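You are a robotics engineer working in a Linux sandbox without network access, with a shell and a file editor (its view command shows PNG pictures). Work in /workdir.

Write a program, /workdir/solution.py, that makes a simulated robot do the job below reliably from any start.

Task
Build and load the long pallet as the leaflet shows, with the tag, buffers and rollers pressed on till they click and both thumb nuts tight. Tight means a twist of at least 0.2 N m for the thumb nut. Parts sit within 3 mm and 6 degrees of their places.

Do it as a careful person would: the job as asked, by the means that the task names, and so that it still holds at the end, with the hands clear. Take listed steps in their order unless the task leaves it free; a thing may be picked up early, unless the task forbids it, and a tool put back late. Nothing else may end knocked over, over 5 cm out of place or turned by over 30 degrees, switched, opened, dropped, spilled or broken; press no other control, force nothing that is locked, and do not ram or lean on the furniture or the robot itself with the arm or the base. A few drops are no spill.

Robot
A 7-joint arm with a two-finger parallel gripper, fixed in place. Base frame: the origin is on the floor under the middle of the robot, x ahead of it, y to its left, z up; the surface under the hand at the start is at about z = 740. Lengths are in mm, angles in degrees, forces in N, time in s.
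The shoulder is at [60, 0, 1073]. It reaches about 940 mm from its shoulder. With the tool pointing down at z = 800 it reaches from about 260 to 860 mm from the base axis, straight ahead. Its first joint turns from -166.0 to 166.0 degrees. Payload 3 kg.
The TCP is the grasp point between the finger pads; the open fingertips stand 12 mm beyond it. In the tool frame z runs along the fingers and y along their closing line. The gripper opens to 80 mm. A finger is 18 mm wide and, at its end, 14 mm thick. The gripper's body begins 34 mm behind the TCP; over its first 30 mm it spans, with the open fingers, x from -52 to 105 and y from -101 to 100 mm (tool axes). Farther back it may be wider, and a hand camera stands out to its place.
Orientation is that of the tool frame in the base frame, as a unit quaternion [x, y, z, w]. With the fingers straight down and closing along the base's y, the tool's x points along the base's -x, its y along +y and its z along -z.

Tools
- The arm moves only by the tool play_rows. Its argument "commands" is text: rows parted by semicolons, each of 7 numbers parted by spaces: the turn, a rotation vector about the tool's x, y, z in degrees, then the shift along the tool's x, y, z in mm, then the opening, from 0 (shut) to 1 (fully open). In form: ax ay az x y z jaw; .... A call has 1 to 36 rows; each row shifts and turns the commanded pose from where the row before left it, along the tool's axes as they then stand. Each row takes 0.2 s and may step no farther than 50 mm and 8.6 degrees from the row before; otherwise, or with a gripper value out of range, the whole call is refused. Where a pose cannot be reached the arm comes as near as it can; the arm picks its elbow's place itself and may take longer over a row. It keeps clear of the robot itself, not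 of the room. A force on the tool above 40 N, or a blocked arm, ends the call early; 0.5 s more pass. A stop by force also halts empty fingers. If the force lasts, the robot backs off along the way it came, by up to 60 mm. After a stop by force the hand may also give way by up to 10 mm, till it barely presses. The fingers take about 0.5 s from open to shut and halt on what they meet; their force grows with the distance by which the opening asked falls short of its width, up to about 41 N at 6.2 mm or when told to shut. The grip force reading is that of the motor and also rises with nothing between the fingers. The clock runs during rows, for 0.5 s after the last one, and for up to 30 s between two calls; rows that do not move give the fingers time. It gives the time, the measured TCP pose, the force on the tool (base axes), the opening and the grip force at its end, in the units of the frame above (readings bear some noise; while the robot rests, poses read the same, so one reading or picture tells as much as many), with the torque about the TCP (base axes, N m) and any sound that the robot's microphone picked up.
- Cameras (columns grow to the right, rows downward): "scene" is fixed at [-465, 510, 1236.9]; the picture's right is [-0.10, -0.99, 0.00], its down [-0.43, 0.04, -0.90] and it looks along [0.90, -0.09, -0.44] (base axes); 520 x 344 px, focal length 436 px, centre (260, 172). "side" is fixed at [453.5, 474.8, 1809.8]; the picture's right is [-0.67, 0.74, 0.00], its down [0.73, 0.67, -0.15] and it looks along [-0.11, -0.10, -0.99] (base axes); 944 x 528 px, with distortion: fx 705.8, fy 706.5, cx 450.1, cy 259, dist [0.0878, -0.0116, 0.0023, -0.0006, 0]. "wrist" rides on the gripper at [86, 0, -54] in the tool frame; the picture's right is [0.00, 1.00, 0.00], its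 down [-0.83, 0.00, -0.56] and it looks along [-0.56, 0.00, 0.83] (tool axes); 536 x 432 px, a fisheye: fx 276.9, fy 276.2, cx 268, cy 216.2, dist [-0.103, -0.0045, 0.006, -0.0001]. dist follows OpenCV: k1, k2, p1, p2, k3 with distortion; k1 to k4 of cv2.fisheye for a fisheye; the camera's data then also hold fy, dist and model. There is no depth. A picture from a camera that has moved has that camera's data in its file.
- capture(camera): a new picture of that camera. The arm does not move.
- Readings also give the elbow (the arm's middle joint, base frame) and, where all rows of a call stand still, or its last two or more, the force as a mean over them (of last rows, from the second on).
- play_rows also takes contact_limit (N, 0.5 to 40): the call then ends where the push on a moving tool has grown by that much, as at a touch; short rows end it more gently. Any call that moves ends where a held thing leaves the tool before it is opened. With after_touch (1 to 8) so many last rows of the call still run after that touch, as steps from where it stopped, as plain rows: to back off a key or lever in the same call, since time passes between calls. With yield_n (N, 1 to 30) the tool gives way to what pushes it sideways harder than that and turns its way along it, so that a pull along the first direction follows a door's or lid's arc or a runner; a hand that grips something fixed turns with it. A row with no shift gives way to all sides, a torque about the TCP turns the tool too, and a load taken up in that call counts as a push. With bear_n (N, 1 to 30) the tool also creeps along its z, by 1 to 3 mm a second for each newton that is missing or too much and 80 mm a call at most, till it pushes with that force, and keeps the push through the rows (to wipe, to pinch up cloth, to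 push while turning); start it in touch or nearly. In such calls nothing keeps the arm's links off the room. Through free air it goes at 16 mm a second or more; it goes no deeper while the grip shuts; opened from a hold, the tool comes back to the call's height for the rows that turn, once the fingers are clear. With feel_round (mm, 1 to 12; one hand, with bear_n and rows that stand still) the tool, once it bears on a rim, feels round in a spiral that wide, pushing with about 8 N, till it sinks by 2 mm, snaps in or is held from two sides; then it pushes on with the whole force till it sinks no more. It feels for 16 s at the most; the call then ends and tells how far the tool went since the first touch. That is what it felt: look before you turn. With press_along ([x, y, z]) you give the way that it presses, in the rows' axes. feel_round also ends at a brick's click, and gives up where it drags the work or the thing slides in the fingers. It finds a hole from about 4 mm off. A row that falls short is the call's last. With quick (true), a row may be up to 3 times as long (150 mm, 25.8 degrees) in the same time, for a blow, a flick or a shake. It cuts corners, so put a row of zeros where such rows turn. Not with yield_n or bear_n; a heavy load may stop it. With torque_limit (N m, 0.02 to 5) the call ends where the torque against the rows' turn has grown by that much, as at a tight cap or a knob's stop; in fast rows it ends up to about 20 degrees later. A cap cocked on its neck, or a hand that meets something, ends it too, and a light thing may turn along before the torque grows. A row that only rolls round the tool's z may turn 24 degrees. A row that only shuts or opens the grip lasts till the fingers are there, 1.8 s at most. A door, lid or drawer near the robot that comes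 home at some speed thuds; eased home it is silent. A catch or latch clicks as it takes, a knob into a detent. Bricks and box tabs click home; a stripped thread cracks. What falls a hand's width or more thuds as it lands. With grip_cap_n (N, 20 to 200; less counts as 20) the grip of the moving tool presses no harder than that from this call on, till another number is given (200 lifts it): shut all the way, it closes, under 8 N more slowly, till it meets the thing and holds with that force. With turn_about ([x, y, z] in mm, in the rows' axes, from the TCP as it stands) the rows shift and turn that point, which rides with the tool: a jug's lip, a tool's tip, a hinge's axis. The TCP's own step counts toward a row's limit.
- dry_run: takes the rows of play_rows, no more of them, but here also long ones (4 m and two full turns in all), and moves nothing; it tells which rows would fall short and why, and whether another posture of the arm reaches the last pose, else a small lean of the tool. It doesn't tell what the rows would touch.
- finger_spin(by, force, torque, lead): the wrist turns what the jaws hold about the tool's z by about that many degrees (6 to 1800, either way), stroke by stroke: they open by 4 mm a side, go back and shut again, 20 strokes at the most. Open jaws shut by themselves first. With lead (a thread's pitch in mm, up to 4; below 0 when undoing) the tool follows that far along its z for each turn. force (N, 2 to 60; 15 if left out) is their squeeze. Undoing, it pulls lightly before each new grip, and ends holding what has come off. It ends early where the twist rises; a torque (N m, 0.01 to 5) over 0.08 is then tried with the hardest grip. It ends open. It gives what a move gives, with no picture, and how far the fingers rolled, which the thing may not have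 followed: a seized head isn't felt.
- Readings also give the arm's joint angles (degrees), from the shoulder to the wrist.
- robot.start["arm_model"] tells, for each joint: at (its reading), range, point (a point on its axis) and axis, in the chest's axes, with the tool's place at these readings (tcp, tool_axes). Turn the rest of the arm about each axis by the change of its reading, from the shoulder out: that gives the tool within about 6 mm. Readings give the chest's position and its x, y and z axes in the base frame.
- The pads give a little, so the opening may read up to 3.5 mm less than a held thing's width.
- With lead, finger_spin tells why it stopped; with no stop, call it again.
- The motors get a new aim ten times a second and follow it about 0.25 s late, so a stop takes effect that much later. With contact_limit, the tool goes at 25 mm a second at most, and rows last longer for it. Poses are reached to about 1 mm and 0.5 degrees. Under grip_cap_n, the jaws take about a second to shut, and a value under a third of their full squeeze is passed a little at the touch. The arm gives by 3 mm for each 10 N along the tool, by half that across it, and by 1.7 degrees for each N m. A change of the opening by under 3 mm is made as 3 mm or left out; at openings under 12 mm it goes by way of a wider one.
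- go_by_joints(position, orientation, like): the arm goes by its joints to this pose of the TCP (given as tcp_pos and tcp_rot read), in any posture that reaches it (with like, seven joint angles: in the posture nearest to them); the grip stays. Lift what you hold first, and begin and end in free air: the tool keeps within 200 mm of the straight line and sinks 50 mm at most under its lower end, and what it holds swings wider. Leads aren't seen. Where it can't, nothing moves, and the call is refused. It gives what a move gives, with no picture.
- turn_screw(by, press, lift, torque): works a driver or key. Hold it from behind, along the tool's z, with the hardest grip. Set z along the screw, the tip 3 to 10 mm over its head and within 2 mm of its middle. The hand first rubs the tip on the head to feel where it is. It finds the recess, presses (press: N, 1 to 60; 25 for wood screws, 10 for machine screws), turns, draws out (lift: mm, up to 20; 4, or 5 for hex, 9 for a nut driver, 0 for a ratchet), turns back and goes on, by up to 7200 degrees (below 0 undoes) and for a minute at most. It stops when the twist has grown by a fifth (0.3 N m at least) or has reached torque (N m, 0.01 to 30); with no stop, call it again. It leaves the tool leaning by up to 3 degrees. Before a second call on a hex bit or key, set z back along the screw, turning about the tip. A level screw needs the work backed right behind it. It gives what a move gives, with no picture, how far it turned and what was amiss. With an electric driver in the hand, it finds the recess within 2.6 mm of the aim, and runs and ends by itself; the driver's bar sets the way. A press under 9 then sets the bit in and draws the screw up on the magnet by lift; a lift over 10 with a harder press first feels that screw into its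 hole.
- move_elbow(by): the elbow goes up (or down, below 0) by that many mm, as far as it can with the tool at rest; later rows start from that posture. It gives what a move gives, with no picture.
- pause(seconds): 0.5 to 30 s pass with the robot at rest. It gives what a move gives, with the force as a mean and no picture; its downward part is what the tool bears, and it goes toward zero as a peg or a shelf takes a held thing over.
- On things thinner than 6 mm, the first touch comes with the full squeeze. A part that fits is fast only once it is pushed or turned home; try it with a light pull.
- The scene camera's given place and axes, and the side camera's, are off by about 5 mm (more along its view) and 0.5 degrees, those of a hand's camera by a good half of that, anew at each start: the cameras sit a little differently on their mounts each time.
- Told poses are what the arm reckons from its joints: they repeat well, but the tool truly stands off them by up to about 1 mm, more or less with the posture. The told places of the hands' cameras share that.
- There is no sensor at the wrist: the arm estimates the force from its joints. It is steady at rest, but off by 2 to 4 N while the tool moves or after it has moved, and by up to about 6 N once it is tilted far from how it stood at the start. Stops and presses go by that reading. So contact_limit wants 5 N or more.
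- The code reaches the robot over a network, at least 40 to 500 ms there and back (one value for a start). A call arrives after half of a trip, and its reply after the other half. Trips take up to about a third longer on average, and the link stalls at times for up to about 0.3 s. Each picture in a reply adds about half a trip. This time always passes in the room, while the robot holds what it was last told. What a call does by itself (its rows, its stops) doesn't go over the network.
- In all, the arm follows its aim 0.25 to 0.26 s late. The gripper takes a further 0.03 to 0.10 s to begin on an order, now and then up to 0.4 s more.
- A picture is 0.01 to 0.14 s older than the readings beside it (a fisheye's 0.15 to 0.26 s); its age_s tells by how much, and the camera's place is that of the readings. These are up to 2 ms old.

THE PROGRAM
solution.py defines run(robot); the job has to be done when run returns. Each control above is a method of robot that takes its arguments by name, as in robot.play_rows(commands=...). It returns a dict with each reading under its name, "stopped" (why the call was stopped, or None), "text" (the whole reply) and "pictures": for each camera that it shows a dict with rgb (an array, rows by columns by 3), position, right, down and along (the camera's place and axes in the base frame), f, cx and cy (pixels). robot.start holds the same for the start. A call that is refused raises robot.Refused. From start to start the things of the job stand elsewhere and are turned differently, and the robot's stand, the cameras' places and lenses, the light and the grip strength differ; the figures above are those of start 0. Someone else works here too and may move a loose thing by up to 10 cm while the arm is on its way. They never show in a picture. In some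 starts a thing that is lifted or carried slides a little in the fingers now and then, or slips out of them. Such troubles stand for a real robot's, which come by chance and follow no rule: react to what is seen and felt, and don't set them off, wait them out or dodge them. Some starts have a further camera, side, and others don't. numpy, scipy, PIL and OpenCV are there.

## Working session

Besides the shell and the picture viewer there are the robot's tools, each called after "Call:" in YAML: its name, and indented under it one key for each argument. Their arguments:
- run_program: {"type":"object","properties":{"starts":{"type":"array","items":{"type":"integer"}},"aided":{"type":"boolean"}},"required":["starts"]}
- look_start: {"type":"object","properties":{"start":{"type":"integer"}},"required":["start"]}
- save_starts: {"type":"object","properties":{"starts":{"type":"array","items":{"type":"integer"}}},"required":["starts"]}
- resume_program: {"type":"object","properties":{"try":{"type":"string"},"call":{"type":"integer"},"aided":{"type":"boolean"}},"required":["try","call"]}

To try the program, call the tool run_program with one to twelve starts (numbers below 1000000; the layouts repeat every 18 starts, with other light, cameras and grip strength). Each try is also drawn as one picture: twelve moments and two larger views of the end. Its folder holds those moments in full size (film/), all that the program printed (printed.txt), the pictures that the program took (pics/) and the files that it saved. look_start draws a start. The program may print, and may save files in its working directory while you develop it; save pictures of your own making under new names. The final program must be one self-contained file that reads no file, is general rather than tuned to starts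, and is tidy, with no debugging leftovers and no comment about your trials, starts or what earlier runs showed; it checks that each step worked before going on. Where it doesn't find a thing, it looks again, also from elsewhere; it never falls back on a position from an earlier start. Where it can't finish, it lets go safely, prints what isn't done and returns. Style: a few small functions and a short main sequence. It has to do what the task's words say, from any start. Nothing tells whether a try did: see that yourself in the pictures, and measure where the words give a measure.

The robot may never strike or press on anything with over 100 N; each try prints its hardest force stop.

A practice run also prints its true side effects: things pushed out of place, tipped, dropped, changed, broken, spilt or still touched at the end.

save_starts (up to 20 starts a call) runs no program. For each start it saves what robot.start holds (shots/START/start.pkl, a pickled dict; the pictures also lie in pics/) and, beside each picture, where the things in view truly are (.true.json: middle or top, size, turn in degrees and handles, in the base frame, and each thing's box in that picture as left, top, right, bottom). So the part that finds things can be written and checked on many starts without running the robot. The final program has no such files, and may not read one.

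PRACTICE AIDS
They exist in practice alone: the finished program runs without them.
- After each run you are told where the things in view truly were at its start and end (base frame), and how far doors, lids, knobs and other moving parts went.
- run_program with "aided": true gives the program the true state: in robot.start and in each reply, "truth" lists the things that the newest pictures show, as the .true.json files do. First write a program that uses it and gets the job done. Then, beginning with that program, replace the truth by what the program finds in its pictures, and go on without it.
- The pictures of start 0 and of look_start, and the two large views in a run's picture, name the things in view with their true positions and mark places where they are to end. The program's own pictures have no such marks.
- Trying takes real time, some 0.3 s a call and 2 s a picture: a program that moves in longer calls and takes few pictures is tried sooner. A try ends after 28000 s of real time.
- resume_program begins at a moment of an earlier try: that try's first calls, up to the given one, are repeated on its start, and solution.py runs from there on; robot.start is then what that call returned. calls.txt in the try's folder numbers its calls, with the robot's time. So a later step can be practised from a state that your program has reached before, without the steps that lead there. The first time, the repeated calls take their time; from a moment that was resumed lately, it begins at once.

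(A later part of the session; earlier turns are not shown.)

Call:
run_program:
  starts: [72,73,74,75,76,77,78,81,82,85,86,88]
  aided: true

```text
start 72: the program ran to its end; ended at 1614 s after 632 calls; force stops 0; side effects: none; picture: runs/019_start72/film.png
truly, at the start (base frame, mm): dowel pin middle [501.0, 296.0, 765.0], turned -45.0 degrees; nest block middle [279.0, 689.0, 756.0], turned -44.0 degrees; terminal strip middle [211.0, 442.0, 756.0], turned 5.0 degrees; dowel pin middle [540.0, 257.0, 765.0], turned -45.0 degrees; nest block middle [187.0, 680.0, 756.0], turned -30.0 degrees; terminal strip middle [99.0, 564.0, 756.0], turned 15.0 degrees; sensor flag middle [537.0, 163.0, 768.0], turned -45.0 degrees; corner roller middle [309.0, 366.0, 755.0], turned -7.0 degrees; corner roller middle [569.0, 358.0, 755.0], turned 57.0 degrees; corner roller middle [582.0, 286.0, 755.0], turned 52.0 degrees; corner roller middle [599.0, 415.0, 755.0], turned -26.0 degrees; end buffer middle [410.0, 245.0, 757.0], turned 87.0 degrees; thumb nut middle [682.0, 350.0, 753.0], turned 153.0 degrees; end buffer middle [490.0, 251.0, 757.0], turned 70.0 degrees; thumb nut middle [643.0, 115.0, 748.0], turned -28.0 degrees; data tag middle [585.0, 211.0, 758.0], turned -45.0 degrees
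truly, at the end (base frame, mm): dowel pin middle [346.0, 490.0, 773.0], turned -13.0 degrees; nest block middle [390.0, 445.0, 774.0], turned -45.0 degrees; terminal strip middle [389.0, 446.0, 785.0], turned -45.0 degrees; dowel pin middle [387.0, 530.0, 773.0], turned -18.0 degrees; nest block middle [431.0, 486.0, 774.0], turned -45.0 degrees; terminal strip middle [430.0, 486.0, 785.0], turned -45.0 degrees; sensor flag middle [339.0, 452.0, 785.0], turned -45.0 degrees; corner roller middle [365.0, 582.0, 775.0], turned 17.0 degrees; corner roller middle [455.0, 350.0, 775.0], turned 68.0 degrees; corner roller middle [294.0, 512.0, 775.0], turned 101.0 degrees; corner roller middle [526.0, 421.0, 775.0], turned 6.0 degrees; end buffer middle [496.0, 380.0, 775.0], turned 135.0 degrees; thumb nut middle [433.0, 402.0, 785.0], turned -16.0 degrees; end buffer middle [324.0, 553.0, 775.0], turned 135.0 degrees; thumb nut middle [474.0, 443.0, 785.0], turned -23.0 degrees; data tag middle [344.0, 533.0, 767.0], turned 15.0 degrees
The pallet is built and loaded.

start 73: the program ran to its end; ended at 271 s after 102 calls; force stops 0; side effects: none; picture: runs/019_start73/film.png
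truly, at the start (base frame, mm): dowel pin middle [536.0, 331.0, 765.0], turned -45.0 degrees; nest block middle [315.0, 725.0, 756.0], turned -44.0 degrees; terminal strip middle [97.0, 605.0, 756.0], turned 18.0 degrees; dowel pin middle [575.0, 292.0, 765.0], turned -45.0 degrees; nest block middle [264.0, 674.0, 756.0], turned -47.0 degrees; terminal strip middle [188.0, 487.0, 752.0], turned -26.0 degrees; sensor flag middle [573.0, 198.0, 768.0], turned -45.0 degrees; corner roller middle [587.0, 369.0, 755.0], turned -31.0 degrees; corner roller middle [667.0, 400.0, 755.0], turned -7.0 degrees; corner roller middle [353.0, 390.0, 755.0], turned 134.0 degrees; corner roller middle [619.0, 336.0, 755.0], turned -45.0 degrees; end buffer middle [530.0, 273.0, 757.0], turned 36.0 degrees; thumb nut middle [708.0, 361.0, 756.0], turned -87.0 degrees; end buffer middle [460.0, 318.0, 757.0], turned 141.0 degrees; thumb nut middle [678.0, 198.0, 748.0], turned 118.0 degrees; data tag middle [621.0, 246.0, 758.0], turned -45.0 degrees
truly, at the end (base frame, mm): dowel pin middle [536.0, 331.0, 765.0], turned -45.0 degrees; nest block middle [315.0, 725.0, 756.0], turned -43.0 degrees; terminal strip middle [97.0, 605.0, 755.0], turned 18.0 degrees; dowel pin middle [575.0, 292.0, 765.0], turned -45.0 degrees; nest block middle [264.0, 674.0, 756.0], turned -47.0 degrees; terminal strip middle [166.0, 497.0, 748.0], turned -26.0 degrees; sensor flag middle [573.0, 198.0, 768.0], turned -45.0 degrees; corner roller middle [587.0, 369.0, 755.0], turned -31.0 degrees; corner roller middle [667.0, 400.0, 755.0], turned -7.0 degrees; corner roller middle [349.0, 383.0, 755.0], turned 133.0 degrees; corner roller middle [619.0, 336.0, 755.0], turned -45.0 degrees;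 end buffer middle [530.0, 273.0, 757.0], turned 36.0 degrees; thumb nut middle [708.0, 361.0, 756.0], turned -87.0 degrees; end buffer middle [454.0, 308.0, 757.0], turned 141.0 degrees; thumb nut middle [695.0, 173.0, 748.0], turned 118.0 degrees; data tag middle [622.0, 256.0, 758.0], turned -45.0 degrees

start 74: the program ran to its end; ended at 387 s after 226 calls; force stops 0; side effects: none; picture: runs/019_start74/film.png
truly, at the start (base frame, mm): dowel pin middle [465.0, 402.0, 765.0], turned -45.0 degrees; nest block middle [244.0, 795.0, 756.0], turned -44.0 degrees; terminal strip middle [179.0, 661.0, 756.0], turned -31.0 degrees; dowel pin middle [504.0, 363.0, 765.0], turned -45.0 degrees; nest block middle [193.0, 745.0, 756.0], turned -47.0 degrees; terminal strip middle [53.0, 634.0, 754.0], turned 32.0 degrees; sensor flag middle [502.0, 269.0, 768.0], turned -45.0 degrees; corner roller middle [448.0, 367.0, 755.0], turned -117.0 degrees; corner roller middle [590.0, 449.0, 755.0], turned -45.0 degrees; corner roller middle [446.0, 634.0, 755.0], turned -40.0 degrees; corner roller middle [554.0, 431.0, 755.0], turned -25.0 degrees; end buffer middle [499.0, 452.0, 757.0], turned -165.0 degrees; thumb nut middle [651.0, 432.0, 756.0], turned 122.0 degrees; end buffer middle [414.0, 322.0, 757.0], turned 76.0 degrees; thumb nut middle [638.0, 295.0, 748.0], turned 53.0 degrees; data tag middle [550.0, 317.0, 758.0], turned -45.0 degrees
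truly, at the end (base frame, mm): dowel pin middle [352.0, 637.0, 773.0], turned -21.0 degrees; nest block middle [244.0, 796.0, 756.0], turned -44.0 degrees; terminal strip middle [179.0, 661.0, 756.0], turned -31.0 degrees; dowel pin middle [274.0, 501.0, 752.0], turned 135.0 degrees; nest block middle [193.0, 745.0, 756.0], turned -47.0 degrees; terminal strip middle [53.0, 634.0, 754.0], turned 32.0 degrees; sensor flag middle [304.0, 558.0, 785.0], turned 135.0 degrees; corner roller middle [448.0, 367.0, 755.0], turned -117.0 degrees; corner roller middle [590.0, 449.0, 755.0], turned -45.0 degrees; corner roller middle [446.0, 634.0, 755.0], turned -40.0 degrees; corner roller middle [554.0, 431.0, 755.0], turned -25.0 degrees; end buffer middle [499.0, 452.0, 757.0], turned -165.0 degrees; thumb nut middle [651.0, 432.0, 756.0], turned 122.0 degrees; end buffer middle [414.0, 322.0, 757.0], turned 76.0 degrees; thumb nut middle [638.0, 295.0, 748.0], turned 53.0 degrees; data tag middle [550.0, 317.0, 758.0], turned -45.0 degrees

start 75: the program ran to its end; ended at 523 s after 303 calls; force stops 0; side effects: none; picture: runs/019_start75/film.png
truly, at the start (base frame, mm): dowel pin middle [430.0, 366.0, 765.0], turned -45.0 degrees; nest block middle [209.0, 760.0, 756.0], turned -44.0 degrees; terminal strip middle [110.0, 661.0, 756.0], turned -48.0 degrees; dowel pin middle [469.0, 327.0, 765.0], turned -45.0 degrees; nest block middle [158.0, 709.0, 756.0], turned -47.0 degrees; terminal strip middle [-1.0, 641.0, 756.0], turned 122.0 degrees; sensor flag middle [467.0, 233.0, 768.0], turned -45.0 degrees; corner roller middle [434.0, 410.0, 755.0], turned 22.0 degrees; corner roller middle [572.0, 431.0, 755.0], turned 161.0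 degrees; corner roller middle [353.0, 346.0, 755.0], turned -51.0 degrees; corner roller middle [521.0, 441.0, 755.0], turned -141.0 degrees; end buffer middle [532.0, 482.0, 757.0], turned -127.0 degrees; thumb nut middle [631.0, 365.0, 756.0], turned 141.0 degrees; end buffer middle [383.0, 310.0, 757.0], turned 10.0 degrees; thumb nut middle [537.0, 165.0, 748.0], turned -134.0 degrees; data tag middle [515.0, 281.0, 758.0], turned -45.0 degrees
truly, at the end (base frame, mm): dowel pin middle [316.0, 602.0, 773.0], turned 104.0 degrees; nest block middle [209.0, 760.0, 756.0], turned -44.0 degrees; terminal strip middle [110.0, 661.0, 756.0], turned -48.0 degrees; dowel pin middle [469.0, 327.0, 765.0], turned -45.0 degrees; nest block middle [158.0, 709.0, 756.0], turned -47.0 degrees; terminal strip middle [-1.0, 641.0, 756.0], turned 122.0 degrees; sensor flag middle [269.0, 523.0, 785.0], turned 135.0 degrees; corner roller middle [434.0, 410.0, 755.0], turned 22.0 degrees; corner roller middle [572.0, 431.0, 755.0], turned 161.0 degrees; corner roller middle [353.0, 346.0, 755.0], turned -51.0 degrees; corner roller middle [521.0, 441.0, 755.0], turned -141.0 degrees; end buffer middle [532.0, 482.0, 757.0], turned -127.0 degrees; thumb nut middle [631.0, 365.0, 756.0], turned 141.0 degrees; end buffer middle [383.0, 310.0, 757.0], turned 10.0 degrees; thumb nut middle [537.0, 165.0, 748.0], turned -134.0 degrees; data tag middle [515.0, 281.0, 758.0], turned -45.0 degrees

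start 76: the program ran to its end; ended at 1416 s after 646 calls; force stops 0; side effects: none; picture: runs/019_start76/film.png
truly, at the start (base frame, mm): dowel pin middle [501.0, 437.0, 765.0], turned -45.0 degrees; nest block middle [279.0, 831.0, 756.0], turned -43.0 degrees; terminal strip middle [180.0, 732.0, 756.0], turned -48.0 degrees; dowel pin middle [540.0, 398.0, 765.0], turned -45.0 degrees; nest block middle [228.0, 780.0, 756.0], turned -47.0 degrees; terminal strip middle [181.0, 591.0, 755.0], turned 89.0 degrees; sensor flag middle [537.0, 304.0, 768.0], turned -45.0 degrees; corner roller middle [582.0, 500.0, 755.0], turned -43.0 degrees; corner roller middle [422.0, 400.0, 755.0], turned -112.0 degrees; corner roller middle [344.0, 468.0, 755.0], turned 123.0 degrees; corner roller middle [545.0, 453.0, 755.0], turned -102.0 degrees; end buffer middle [587.0, 564.0, 757.0], turned 42.0 degrees; thumb nut middle [694.0, 402.0, 756.0], turned -31.0 degrees; end buffer middle [470.0, 326.0, 757.0], turned 149.0 degrees; thumb nut middle [511.0, 248.0, 753.0], turned 137.0 degrees; data tag middle [585.0, 352.0, 758.0], turned -45.0 degrees
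truly, at the end (base frame, mm): dowel pin middle [346.0, 631.0, 773.0], turned -29.0 degrees; nest block middle [390.0, 588.0, 774.0], turned -45.0 degrees; terminal strip middle [389.0, 588.0, 785.0], turned -45.0 degrees; dowel pin middle [387.0, 672.0, 773.0], turned -34.0 degrees; nest block middle [431.0, 629.0, 774.0], turned -45.0 degrees; terminal strip middle [431.0, 628.0, 785.0], turned 135.0 degrees; sensor flag middle [339.0, 594.0, 785.0], turned -45.0 degrees; corner roller middle [294.0, 654.0, 775.0], turned -22.0 degrees; corner roller middle [526.0, 563.0, 775.0], turned -110.0 degrees; corner roller middle [365.0, 724.0, 775.0], turned 131.0 degrees; corner roller middle [455.0, 492.0, 775.0], turned -95.0 degrees; end buffer middle [324.0, 695.0, 775.0], turned 134.0 degrees; thumb nut middle [474.0, 585.0, 785.0], turned -18.0 degrees; end buffer middle [496.0, 522.0, 775.0], turned 135.0 degrees; thumb nut middle [433.0, 544.0, 785.0], turned 162.0 degrees; data tag middle [344.0, 675.0, 767.0], turned 10.0 degrees
The pallet is built and loaded.

start 77: the program ran to its end; ended at 1220 s after 460 calls; force stops 0; side effects: none; picture: runs/019_start77/film.png
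truly, at the start (base frame, mm): dowel pin middle [571.0, 366.0, 765.0], turned -45.0 degrees; nest block middle [367.0, 777.0, 756.0], turned -47.0 degrees; terminal strip middle [252.0, 559.0, 756.0], turned -54.0 degrees; dowel pin middle [610.0, 327.0, 765.0], turned -45.0 degrees; nest block middle [339.0, 729.0, 756.0], turned -45.0 degrees; terminal strip middle [127.0, 641.0, 755.0], turned -82.0 degrees; sensor flag middle [608.0, 233.0, 768.0], turned -45.0 degrees; corner roller middle [408.0, 397.0, 755.0], turned 45.0 degrees; corner roller middle [697.0, 414.0, 755.0], turned -45.0 degrees; corner roller middle [615.0, 410.0, 755.0], turned -45.0 degrees; corner roller middle [538.0, 327.0, 755.0], turned -25.0 degrees; end buffer middle [490.0, 317.0, 757.0], turned 51.0 degrees; thumb nut middle [566.0, 213.0, 756.0], turned -147.0 degrees; end buffer middle [562.0, 279.0, 757.0], turned -45.0 degrees; thumb nut middle [690.0, 190.0, 748.0], turned -32.0 degrees; data tag middle [656.0, 281.0, 758.0], turned -45.0 degrees
truly, at the end (base frame, mm): dowel pin middle [457.0, 601.0, 773.0], turned -31.0 degrees; nest block middle [461.0, 516.0, 774.0], turned -45.0 degrees; terminal strip middle [460.0, 517.0, 785.0], turned -45.0 degrees; dowel pin middle [417.0, 560.0, 773.0], turned -21.0 degrees; nest block middle [501.0, 558.0, 774.0], turned -45.0 degrees; terminal strip middle [501.0, 557.0, 788.0], turned -46.0 degrees; sensor flag middle [409.0, 523.0, 785.0], turned -45.0 degrees; corner roller middle [436.0, 653.0, 775.0], turned 54.0 degrees; corner roller middle [525.0, 421.0, 775.0], turned -39.0 degrees; corner roller middle [596.0, 491.0, 775.0], turned -24.0 degrees; corner roller middle [365.0, 583.0, 775.0], turned 1.0 degrees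; end buffer middle [395.0, 624.0, 775.0], turned 135.0 degrees; thumb nut middle [545.0, 513.0, 785.0], turned -142.0 degrees; end buffer middle [567.0, 450.0, 775.0], turned -45.0 degrees; thumb nut middle [504.0, 473.0, 785.0], turned -18.0 degrees; data tag middle [415.0, 604.0, 767.0], turned 3.0 degrees
The pallet is built and loaded.

start 78: the program ran to its end; ended at 1047 s after 427 calls; force stops 0; side effects: none; picture: runs/019_start78/film.png
truly, at the start (base frame, mm): dowel pin middle [465.0, 402.0, 765.0], turned -45.0 degrees; nest block middle [255.0, 794.0, 756.0], turned 135.0 degrees; terminal strip middle [169.0, 551.0, 756.0], turned -56.0 degrees; dowel pin middle [504.0, 363.0, 765.0], turned -45.0 degrees; nest block middle [193.0, 745.0, 756.0], turned -47.0 degrees; terminal strip middle [91.0, 627.0, 756.0], turned 0.0 degrees; sensor flag middle [502.0, 269.0, 768.0], turned -45.0 degrees; corner roller middle [491.0, 465.0, 755.0], turned -38.0 degrees; corner roller middle [588.0, 434.0, 755.0], turned -78.0 degrees; corner roller middle [532.0, 446.0, 755.0], turned 109.0 degrees; corner roller middle [344.0, 407.0, 755.0], turned 8.0 degrees; end buffer middle [437.0, 354.0, 757.0], turned 122.0 degrees; thumb nut middle [456.0, 238.0, 749.0], turned 10.0 degrees; end buffer middle [411.0, 310.0, 757.0], turned -142.0 degrees; thumb nut middle [627.0, 209.0, 748.0], turned -36.0 degrees; data tag middle [550.0, 317.0, 758.0], turned -45.0 degrees
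truly, at the end (base frame, mm): dowel pin middle [352.0, 637.0, 773.0], turned -29.0 degrees; nest block middle [354.0, 553.0, 774.0], turned 135.0 degrees; terminal strip middle [355.0, 553.0, 785.0], turned -45.0 degrees; dowel pin middle [311.0, 596.0, 773.0], turned -14.0 degrees; nest block middle [395.0, 594.0, 774.0], turned -45.0 degrees; terminal strip middle [396.0, 593.0, 785.0], turned -45.0 degrees; sensor flag middle [304.0, 559.0, 785.0], turned -45.0 degrees; corner roller middle [420.0, 457.0, 775.0], turned -1.0 degrees; corner roller middle [491.0, 527.0, 775.0], turned -62.0 degrees; corner roller middle [259.0, 618.0, 775.0], turned 140.0 degrees; corner roller middle [330.0, 689.0, 775.0], turned 36.0 degrees; end buffer middle [461.0, 486.0, 775.0], turned 135.0 degrees; thumb nut middle [398.0, 508.0, 785.0], turned 19.0 degrees; end buffer middle [289.0, 659.0, 775.0], turned -45.0 degrees; thumb nut middle [439.0, 549.0, 785.0], turned -29.0 degrees; data tag middle [309.0, 639.0, 767.0], turned 0.0 degrees
The pallet is built and loaded.

start 81: the program ran to its end; ended at 1018 s after 458 calls; force stops 0; side effects: none; picture: runs/019_start81/film.png
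truly, at the start (base frame, mm): dowel pin middle [607.0, 402.0, 765.0], turned -45.0 degrees; nest block middle [385.0, 795.0, 756.0], turned -44.0 degrees; terminal strip middle [211.0, 690.0, 756.0], turned -134.0 degrees; dowel pin middle [646.0, 363.0, 765.0], turned -45.0 degrees; nest block middle [330.0, 689.0, 756.0], turned -140.0 degrees; terminal strip middle [288.0, 543.0, 754.0], turned 49.0 degrees; sensor flag middle [643.0, 269.0, 768.0], turned -45.0 degrees; corner roller middle [707.0, 516.0, 755.0], turned 118.0 degrees; corner roller middle [674.0, 487.0, 755.0], turned -82.0 degrees; corner roller middle [605.0, 349.0, 755.0], turned 142.0 degrees; corner roller middle [665.0, 396.0, 755.0], turned 95.0 degrees; end buffer middle [431.0, 441.0, 757.0], turned -26.0 degrees; thumb nut middle [754.0, 405.0, 756.0], turned 110.0 degrees; end buffer middle [530.0, 418.0, 757.0], turned 98.0 degrees; thumb nut middle [712.0, 200.0, 748.0], turned -87.0 degrees; data tag middle [692.0, 317.0, 758.0], turned -45.0 degrees
truly, at the end (base frame, mm): dowel pin middle [493.0, 637.0, 773.0], turned -23.0 degrees; nest block middle [495.0, 552.0, 774.0], turned -45.0 degrees; terminal strip middle [495.0, 552.0, 785.0], turned -45.0 degrees; dowel pin middle [452.0, 596.0, 773.0], turned -13.0 degrees; nest block middle [536.0, 592.0, 774.0], turned -45.0 degrees; terminal strip middle [537.0, 592.0, 785.0], turned 135.0 degrees; sensor flag middle [445.0, 559.0, 785.0], turned -45.0 degrees; corner roller middle [560.0, 456.0, 775.0], turned 127.0 degrees; corner roller middle [632.0, 526.0, 775.0], turned -77.0 degrees; corner roller middle [471.0, 689.0, 775.0], turned 158.0 degrees; corner roller middle [400.0, 618.0, 775.0], turned 120.0 degrees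; end buffer middle [430.0, 659.0, 775.0], turned -45.0 degrees; thumb nut middle [539.0, 508.0, 785.0], turned 108.0 degrees; end buffer middle [602.0, 486.0, 775.0], turned 135.0 degrees; thumb nut middle [580.0, 549.0, 785.0], turned -87.0 degrees; data tag middle [450.0, 639.0, 767.0], turned 1.0 degrees
The pallet is built and loaded.

start 82: the program ran to its end; ended at 1091 s after 486 calls; force stops 0; side effects: none; picture: runs/019_start82/film.png
truly, at the start (base frame, mm): dowel pin middle [501.0, 437.0, 765.0], turned -45.0 degrees; nest block middle [279.0, 831.0, 756.0], turned -44.0 degrees; terminal strip middle [86.0, 763.0, 756.0], turned 162.0 degrees; dowel pin middle [540.0, 398.0, 765.0], turned -45.0 degrees; nest block middle [228.0, 780.0, 756.0], turned -47.0 degrees; terminal strip middle [177.0, 629.0, 756.0], turned 160.0 degrees; sensor flag middle [537.0, 304.0, 768.0], turned -45.0 degrees; corner roller middle [403.0, 399.0, 755.0], turned 108.0 degrees; corner roller middle [626.0, 484.0, 755.0], turned -45.0 degrees; corner roller middle [564.0, 421.0, 755.0], turned 143.0 degrees; corner roller middle [596.0, 551.0, 755.0], turned 101.0 degrees; end buffer middle [351.0, 472.0, 757.0], turned -159.0 degrees; thumb nut middle [657.0, 456.0, 756.0], turned -48.0 degrees; end buffer middle [468.0, 413.0, 757.0], turned -49.0 degrees; thumb nut middle [635.0, 253.0, 748.0], turned -37.0 degrees; data tag middle [585.0, 352.0, 758.0], turned -45.0 degrees
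truly, at the end (base frame, mm): dowel pin middle [387.0, 672.0, 773.0], turned -36.0 degrees; nest block middle [390.0, 587.0, 774.0], turned -45.0 degrees; terminal strip middle [389.0, 587.0, 785.0], turned 135.0 degrees; dowel pin middle [346.0, 631.0, 773.0], turned -24.0 degrees; nest block middle [430.0, 628.0, 774.0], turned -45.0 degrees; terminal strip middle [430.0, 628.0, 785.0], turned 135.0 degrees; sensor flag middle [339.0, 594.0, 785.0], turned -45.0 degrees; corner roller middle [294.0, 654.0, 775.0], turned 130.0 degrees; corner roller middle [455.0, 492.0, 775.0], turned -36.0 degrees; corner roller middle [365.0, 724.0, 775.0], turned 176.0 degrees; corner roller middle [526.0, 562.0, 775.0], turned 101.0 degrees; end buffer middle [324.0, 694.0, 775.0], turned -45.0 degrees; thumb nut middle [474.0, 584.0, 785.0], turned -57.0 degrees; end buffer middle [496.0, 521.0, 775.0], turned -45.0 degrees; thumb nut middle [433.0, 543.0, 785.0], turned -26.0 degrees; data tag middle [344.0, 675.0, 767.0], turned 13.0 degrees
The pallet is built and loaded.

start 85: the program ran to its end; ended at 1202 s after 454 calls; force stops 0; side effects: none; picture: runs/019_start85/film.png
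truly, at the start (base frame, mm): dowel pin middle [571.0, 366.0, 765.0], turned -45.0 degrees; nest block middle [374.0, 764.0, 756.0], turned 138.0 degrees; terminal strip middle [251.0, 661.0, 756.0], turned -48.0 degrees; dowel pin middle [610.0, 327.0, 765.0], turned -45.0 degrees; nest block middle [328.0, 707.0, 756.0], turned -44.0 degrees; terminal strip middle [291.0, 460.0, 753.0], turned -29.0 degrees; sensor flag middle [608.0, 233.0, 768.0], turned -45.0 degrees; corner roller middle [697.0, 403.0, 755.0], turned -69.0 degrees; corner roller middle [564.0, 590.0, 755.0], turned -54.0 degrees; corner roller middle [592.0, 398.0, 755.0], turned 15.0 degrees; corner roller middle [654.0, 371.0, 755.0], turned -45.0 degrees; end buffer middle [499.0, 358.0, 757.0], turned -96.0 degrees; thumb nut middle [764.0, 351.0, 756.0], turned 101.0 degrees; end buffer middle [534.0, 310.0, 757.0], turned 169.0 degrees; thumb nut middle [566.0, 193.0, 753.0], turned -45.0 degrees; data tag middle [656.0, 281.0, 758.0], turned -45.0 degrees
truly, at the end (base frame, mm): dowel pin middle [416.0, 561.0, 773.0], turned -32.0 degrees; nest block middle [461.0, 517.0, 774.0], turned 135.0 degrees; terminal strip middle [460.0, 517.0, 785.0], turned -45.0 degrees; dowel pin middle [458.0, 602.0, 773.0], turned -20.0 degrees; nest block middle [502.0, 557.0, 774.0], turned -45.0 degrees; terminal strip middle [501.0, 558.0, 785.0], turned -46.0 degrees; sensor flag middle [409.0, 523.0, 785.0], turned -45.0 degrees; corner roller middle [596.0, 491.0, 775.0], turned -56.0 degrees; corner roller middle [365.0, 583.0, 775.0], turned -38.0 degrees; corner roller middle [525.0, 421.0, 775.0], turned 23.0 degrees; corner roller middle [436.0, 653.0, 775.0], turned -12.0 degrees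; end buffer middle [395.0, 624.0, 775.0], turned -45.0 degrees; thumb nut middle [545.0, 513.0, 785.0], turned 100.0 degrees; end buffer middle [566.0, 450.0, 775.0], turned 135.0 degrees; thumb nut middle [503.0, 473.0, 785.0], turned -61.0 degrees; data tag middle [414.0, 604.0, 767.0], turned 1.0 degrees
The pallet is built and loaded.

start 86: the program ran to its end; ended at 1426 s after 580 calls; force stops 0; side effects: none; picture: runs/019_start86/film.png
truly, at the start (base frame, mm): dowel pin middle [571.0, 437.0, 765.0], turned -45.0 degrees; nest block middle [350.0, 831.0, 756.0], turned -43.0 degrees; terminal strip middle [136.0, 678.0, 748.0], turned -43.0 degrees; dowel pin middle [610.0, 398.0, 765.0], turned -45.0 degrees; nest block middle [299.0, 780.0, 756.0], turned -47.0 degrees; terminal strip middle [246.0, 624.0, 756.0], turned 180.0 degrees; sensor flag middle [608.0, 304.0, 768.0], turned -45.0 degrees; corner roller middle [496.0, 416.0, 755.0], turned 65.0 degrees; corner roller middle [663.0, 505.0, 755.0], turned -132.0 degrees; corner roller middle [409.0, 465.0, 755.0], turned 92.0 degrees; corner roller middle [541.0, 325.0, 755.0], turned 102.0 degrees; end buffer middle [696.0, 475.0, 757.0], turned -61.0 degrees; thumb nut middle [773.0, 456.0, 756.0], turned -29.0 degrees; end buffer middle [581.0, 375.0, 757.0], turned 73.0 degrees; thumb nut middle [714.0, 368.0, 756.0], turned -42.0 degrees; data tag middle [656.0, 352.0, 758.0], turned -45.0 degrees
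truly, at the end (base frame, mm): dowel pin middle [417.0, 632.0, 773.0], turned -23.0 degrees; nest block middle [460.0, 588.0, 774.0], turned -45.0 degrees; terminal strip middle [460.0, 588.0, 785.0], turned -45.0 degrees; dowel pin middle [458.0, 672.0, 773.0], turned -27.0 degrees; nest block middle [502.0, 628.0, 774.0], turned -45.0 degrees; terminal strip middle [502.0, 628.0, 785.0], turned 134.0 degrees; sensor flag middle [410.0, 594.0, 785.0], turned -45.0 degrees; corner roller middle [436.0, 724.0, 775.0], turned 78.0 degrees; corner roller middle [526.0, 492.0, 775.0], turned -121.0 degrees; corner roller middle [365.0, 654.0, 775.0], turned 92.0 degrees; corner roller middle [597.0, 562.0, 775.0], turned 113.0 degrees; end buffer middle [567.0, 521.0, 775.0], turned -45.0 degrees; thumb nut middle [545.0, 584.0, 785.0], turned -22.0 degrees; end buffer middle [395.0, 694.0, 775.0], turned 135.0 degrees; thumb nut middle [504.0, 543.0, 785.0], turned -34.0 degrees; data tag middle [414.0, 675.0, 767.0], turned -4.0 degrees
The pallet is built and loaded.

start 88: the program ran to its end; ended at 1006 s after 428 calls; force stops 0; side effects: none; picture: runs/019_start88/film.png
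truly, at the start (base frame, mm): dowel pin middle [430.0, 366.0, 765.0], turned -45.0 degrees; nest block middle [209.0, 760.0, 756.0], turned -43.0 degrees; terminal strip middle [112.0, 569.0, 756.0], turned -174.0 degrees; dowel pin middle [469.0, 327.0, 765.0], turned -45.0 degrees; nest block middle [100.0, 776.0, 756.0], turned -40.0 degrees; terminal strip middle [131.0, 487.0, 754.0], turned -141.0 degrees; sensor flag middle [467.0, 233.0, 768.0], turned -45.0 degrees; corner roller middle [516.0, 453.0, 755.0], turned -45.0 degrees; corner roller middle [348.0, 331.0, 755.0], turned 128.0 degrees; corner roller middle [511.0, 501.0, 755.0], turned -18.0 degrees; corner roller middle [477.0, 397.0, 755.0], turned -111.0 degrees; end buffer middle [269.0, 385.0, 757.0], turned 129.0 degrees; thumb nut middle [415.0, 209.0, 749.0], turned 45.0 degrees; end buffer middle [421.0, 279.0, 757.0], turned -45.0 degrees; thumb nut middle [573.0, 149.0, 748.0], turned 32.0 degrees; data tag middle [515.0, 281.0, 758.0], turned -45.0 degrees
truly, at the end (base frame, mm): dowel pin middle [316.0, 601.0, 773.0], turned -25.0 degrees; nest block middle [319.0, 517.0, 774.0], turned -45.0 degrees; terminal strip middle [319.0, 517.0, 785.0], turned 134.0 degrees; dowel pin middle [275.0, 560.0, 773.0], turned -20.0 degrees; nest block middle [360.0, 558.0, 774.0], turned -45.0 degrees; terminal strip middle [360.0, 557.0, 785.0], turned -45.0 degrees; sensor flag middle [269.0, 523.0, 785.0], turned -45.0 degrees; corner roller middle [294.0, 653.0, 775.0], turned -14.0 degrees; corner roller middle [455.0, 491.0, 775.0], turned 126.0 degrees; corner roller middle [384.0, 421.0, 775.0], turned -29.0 degrees; corner roller middle [223.0, 583.0, 775.0], turned -88.0 degrees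; end buffer middle [253.0, 624.0, 775.0], turned 135.0 degrees; thumb nut middle [362.0, 473.0, 785.0], turned 42.0 degrees; end buffer middle [425.0, 451.0, 775.0], turned -45.0 degrees; thumb nut middle [404.0, 514.0, 785.0], turned 47.0 degrees; data tag middle [273.0, 604.0, 767.0], turned 6.0 degrees
The pallet is built and loaded.
```

```bash
cd /workdir && wc -l src/*.py && ls runs | tail -20
```

```text
  175 src/10_geometry.py
  139 src/20_shapes.py
  105 src/30_pictures.py
  160 src/40_arm.py
   89 src/50_find.py
  364 src/55_bench.py
  110 src/57_lost.py
  213 src/60_plan.py
  283 src/70_job.py
   89 src/80_main.py
 1727 total
018_start60
018_start62
018_start64
018_start66
018_start67
018_start69
018_start70
018_start71
019_start72
019_start73
019_start74
019_start75
019_start76
019_start77
019_start78
019_start81
019_start82
019_start85
019_start86
019_start88
```

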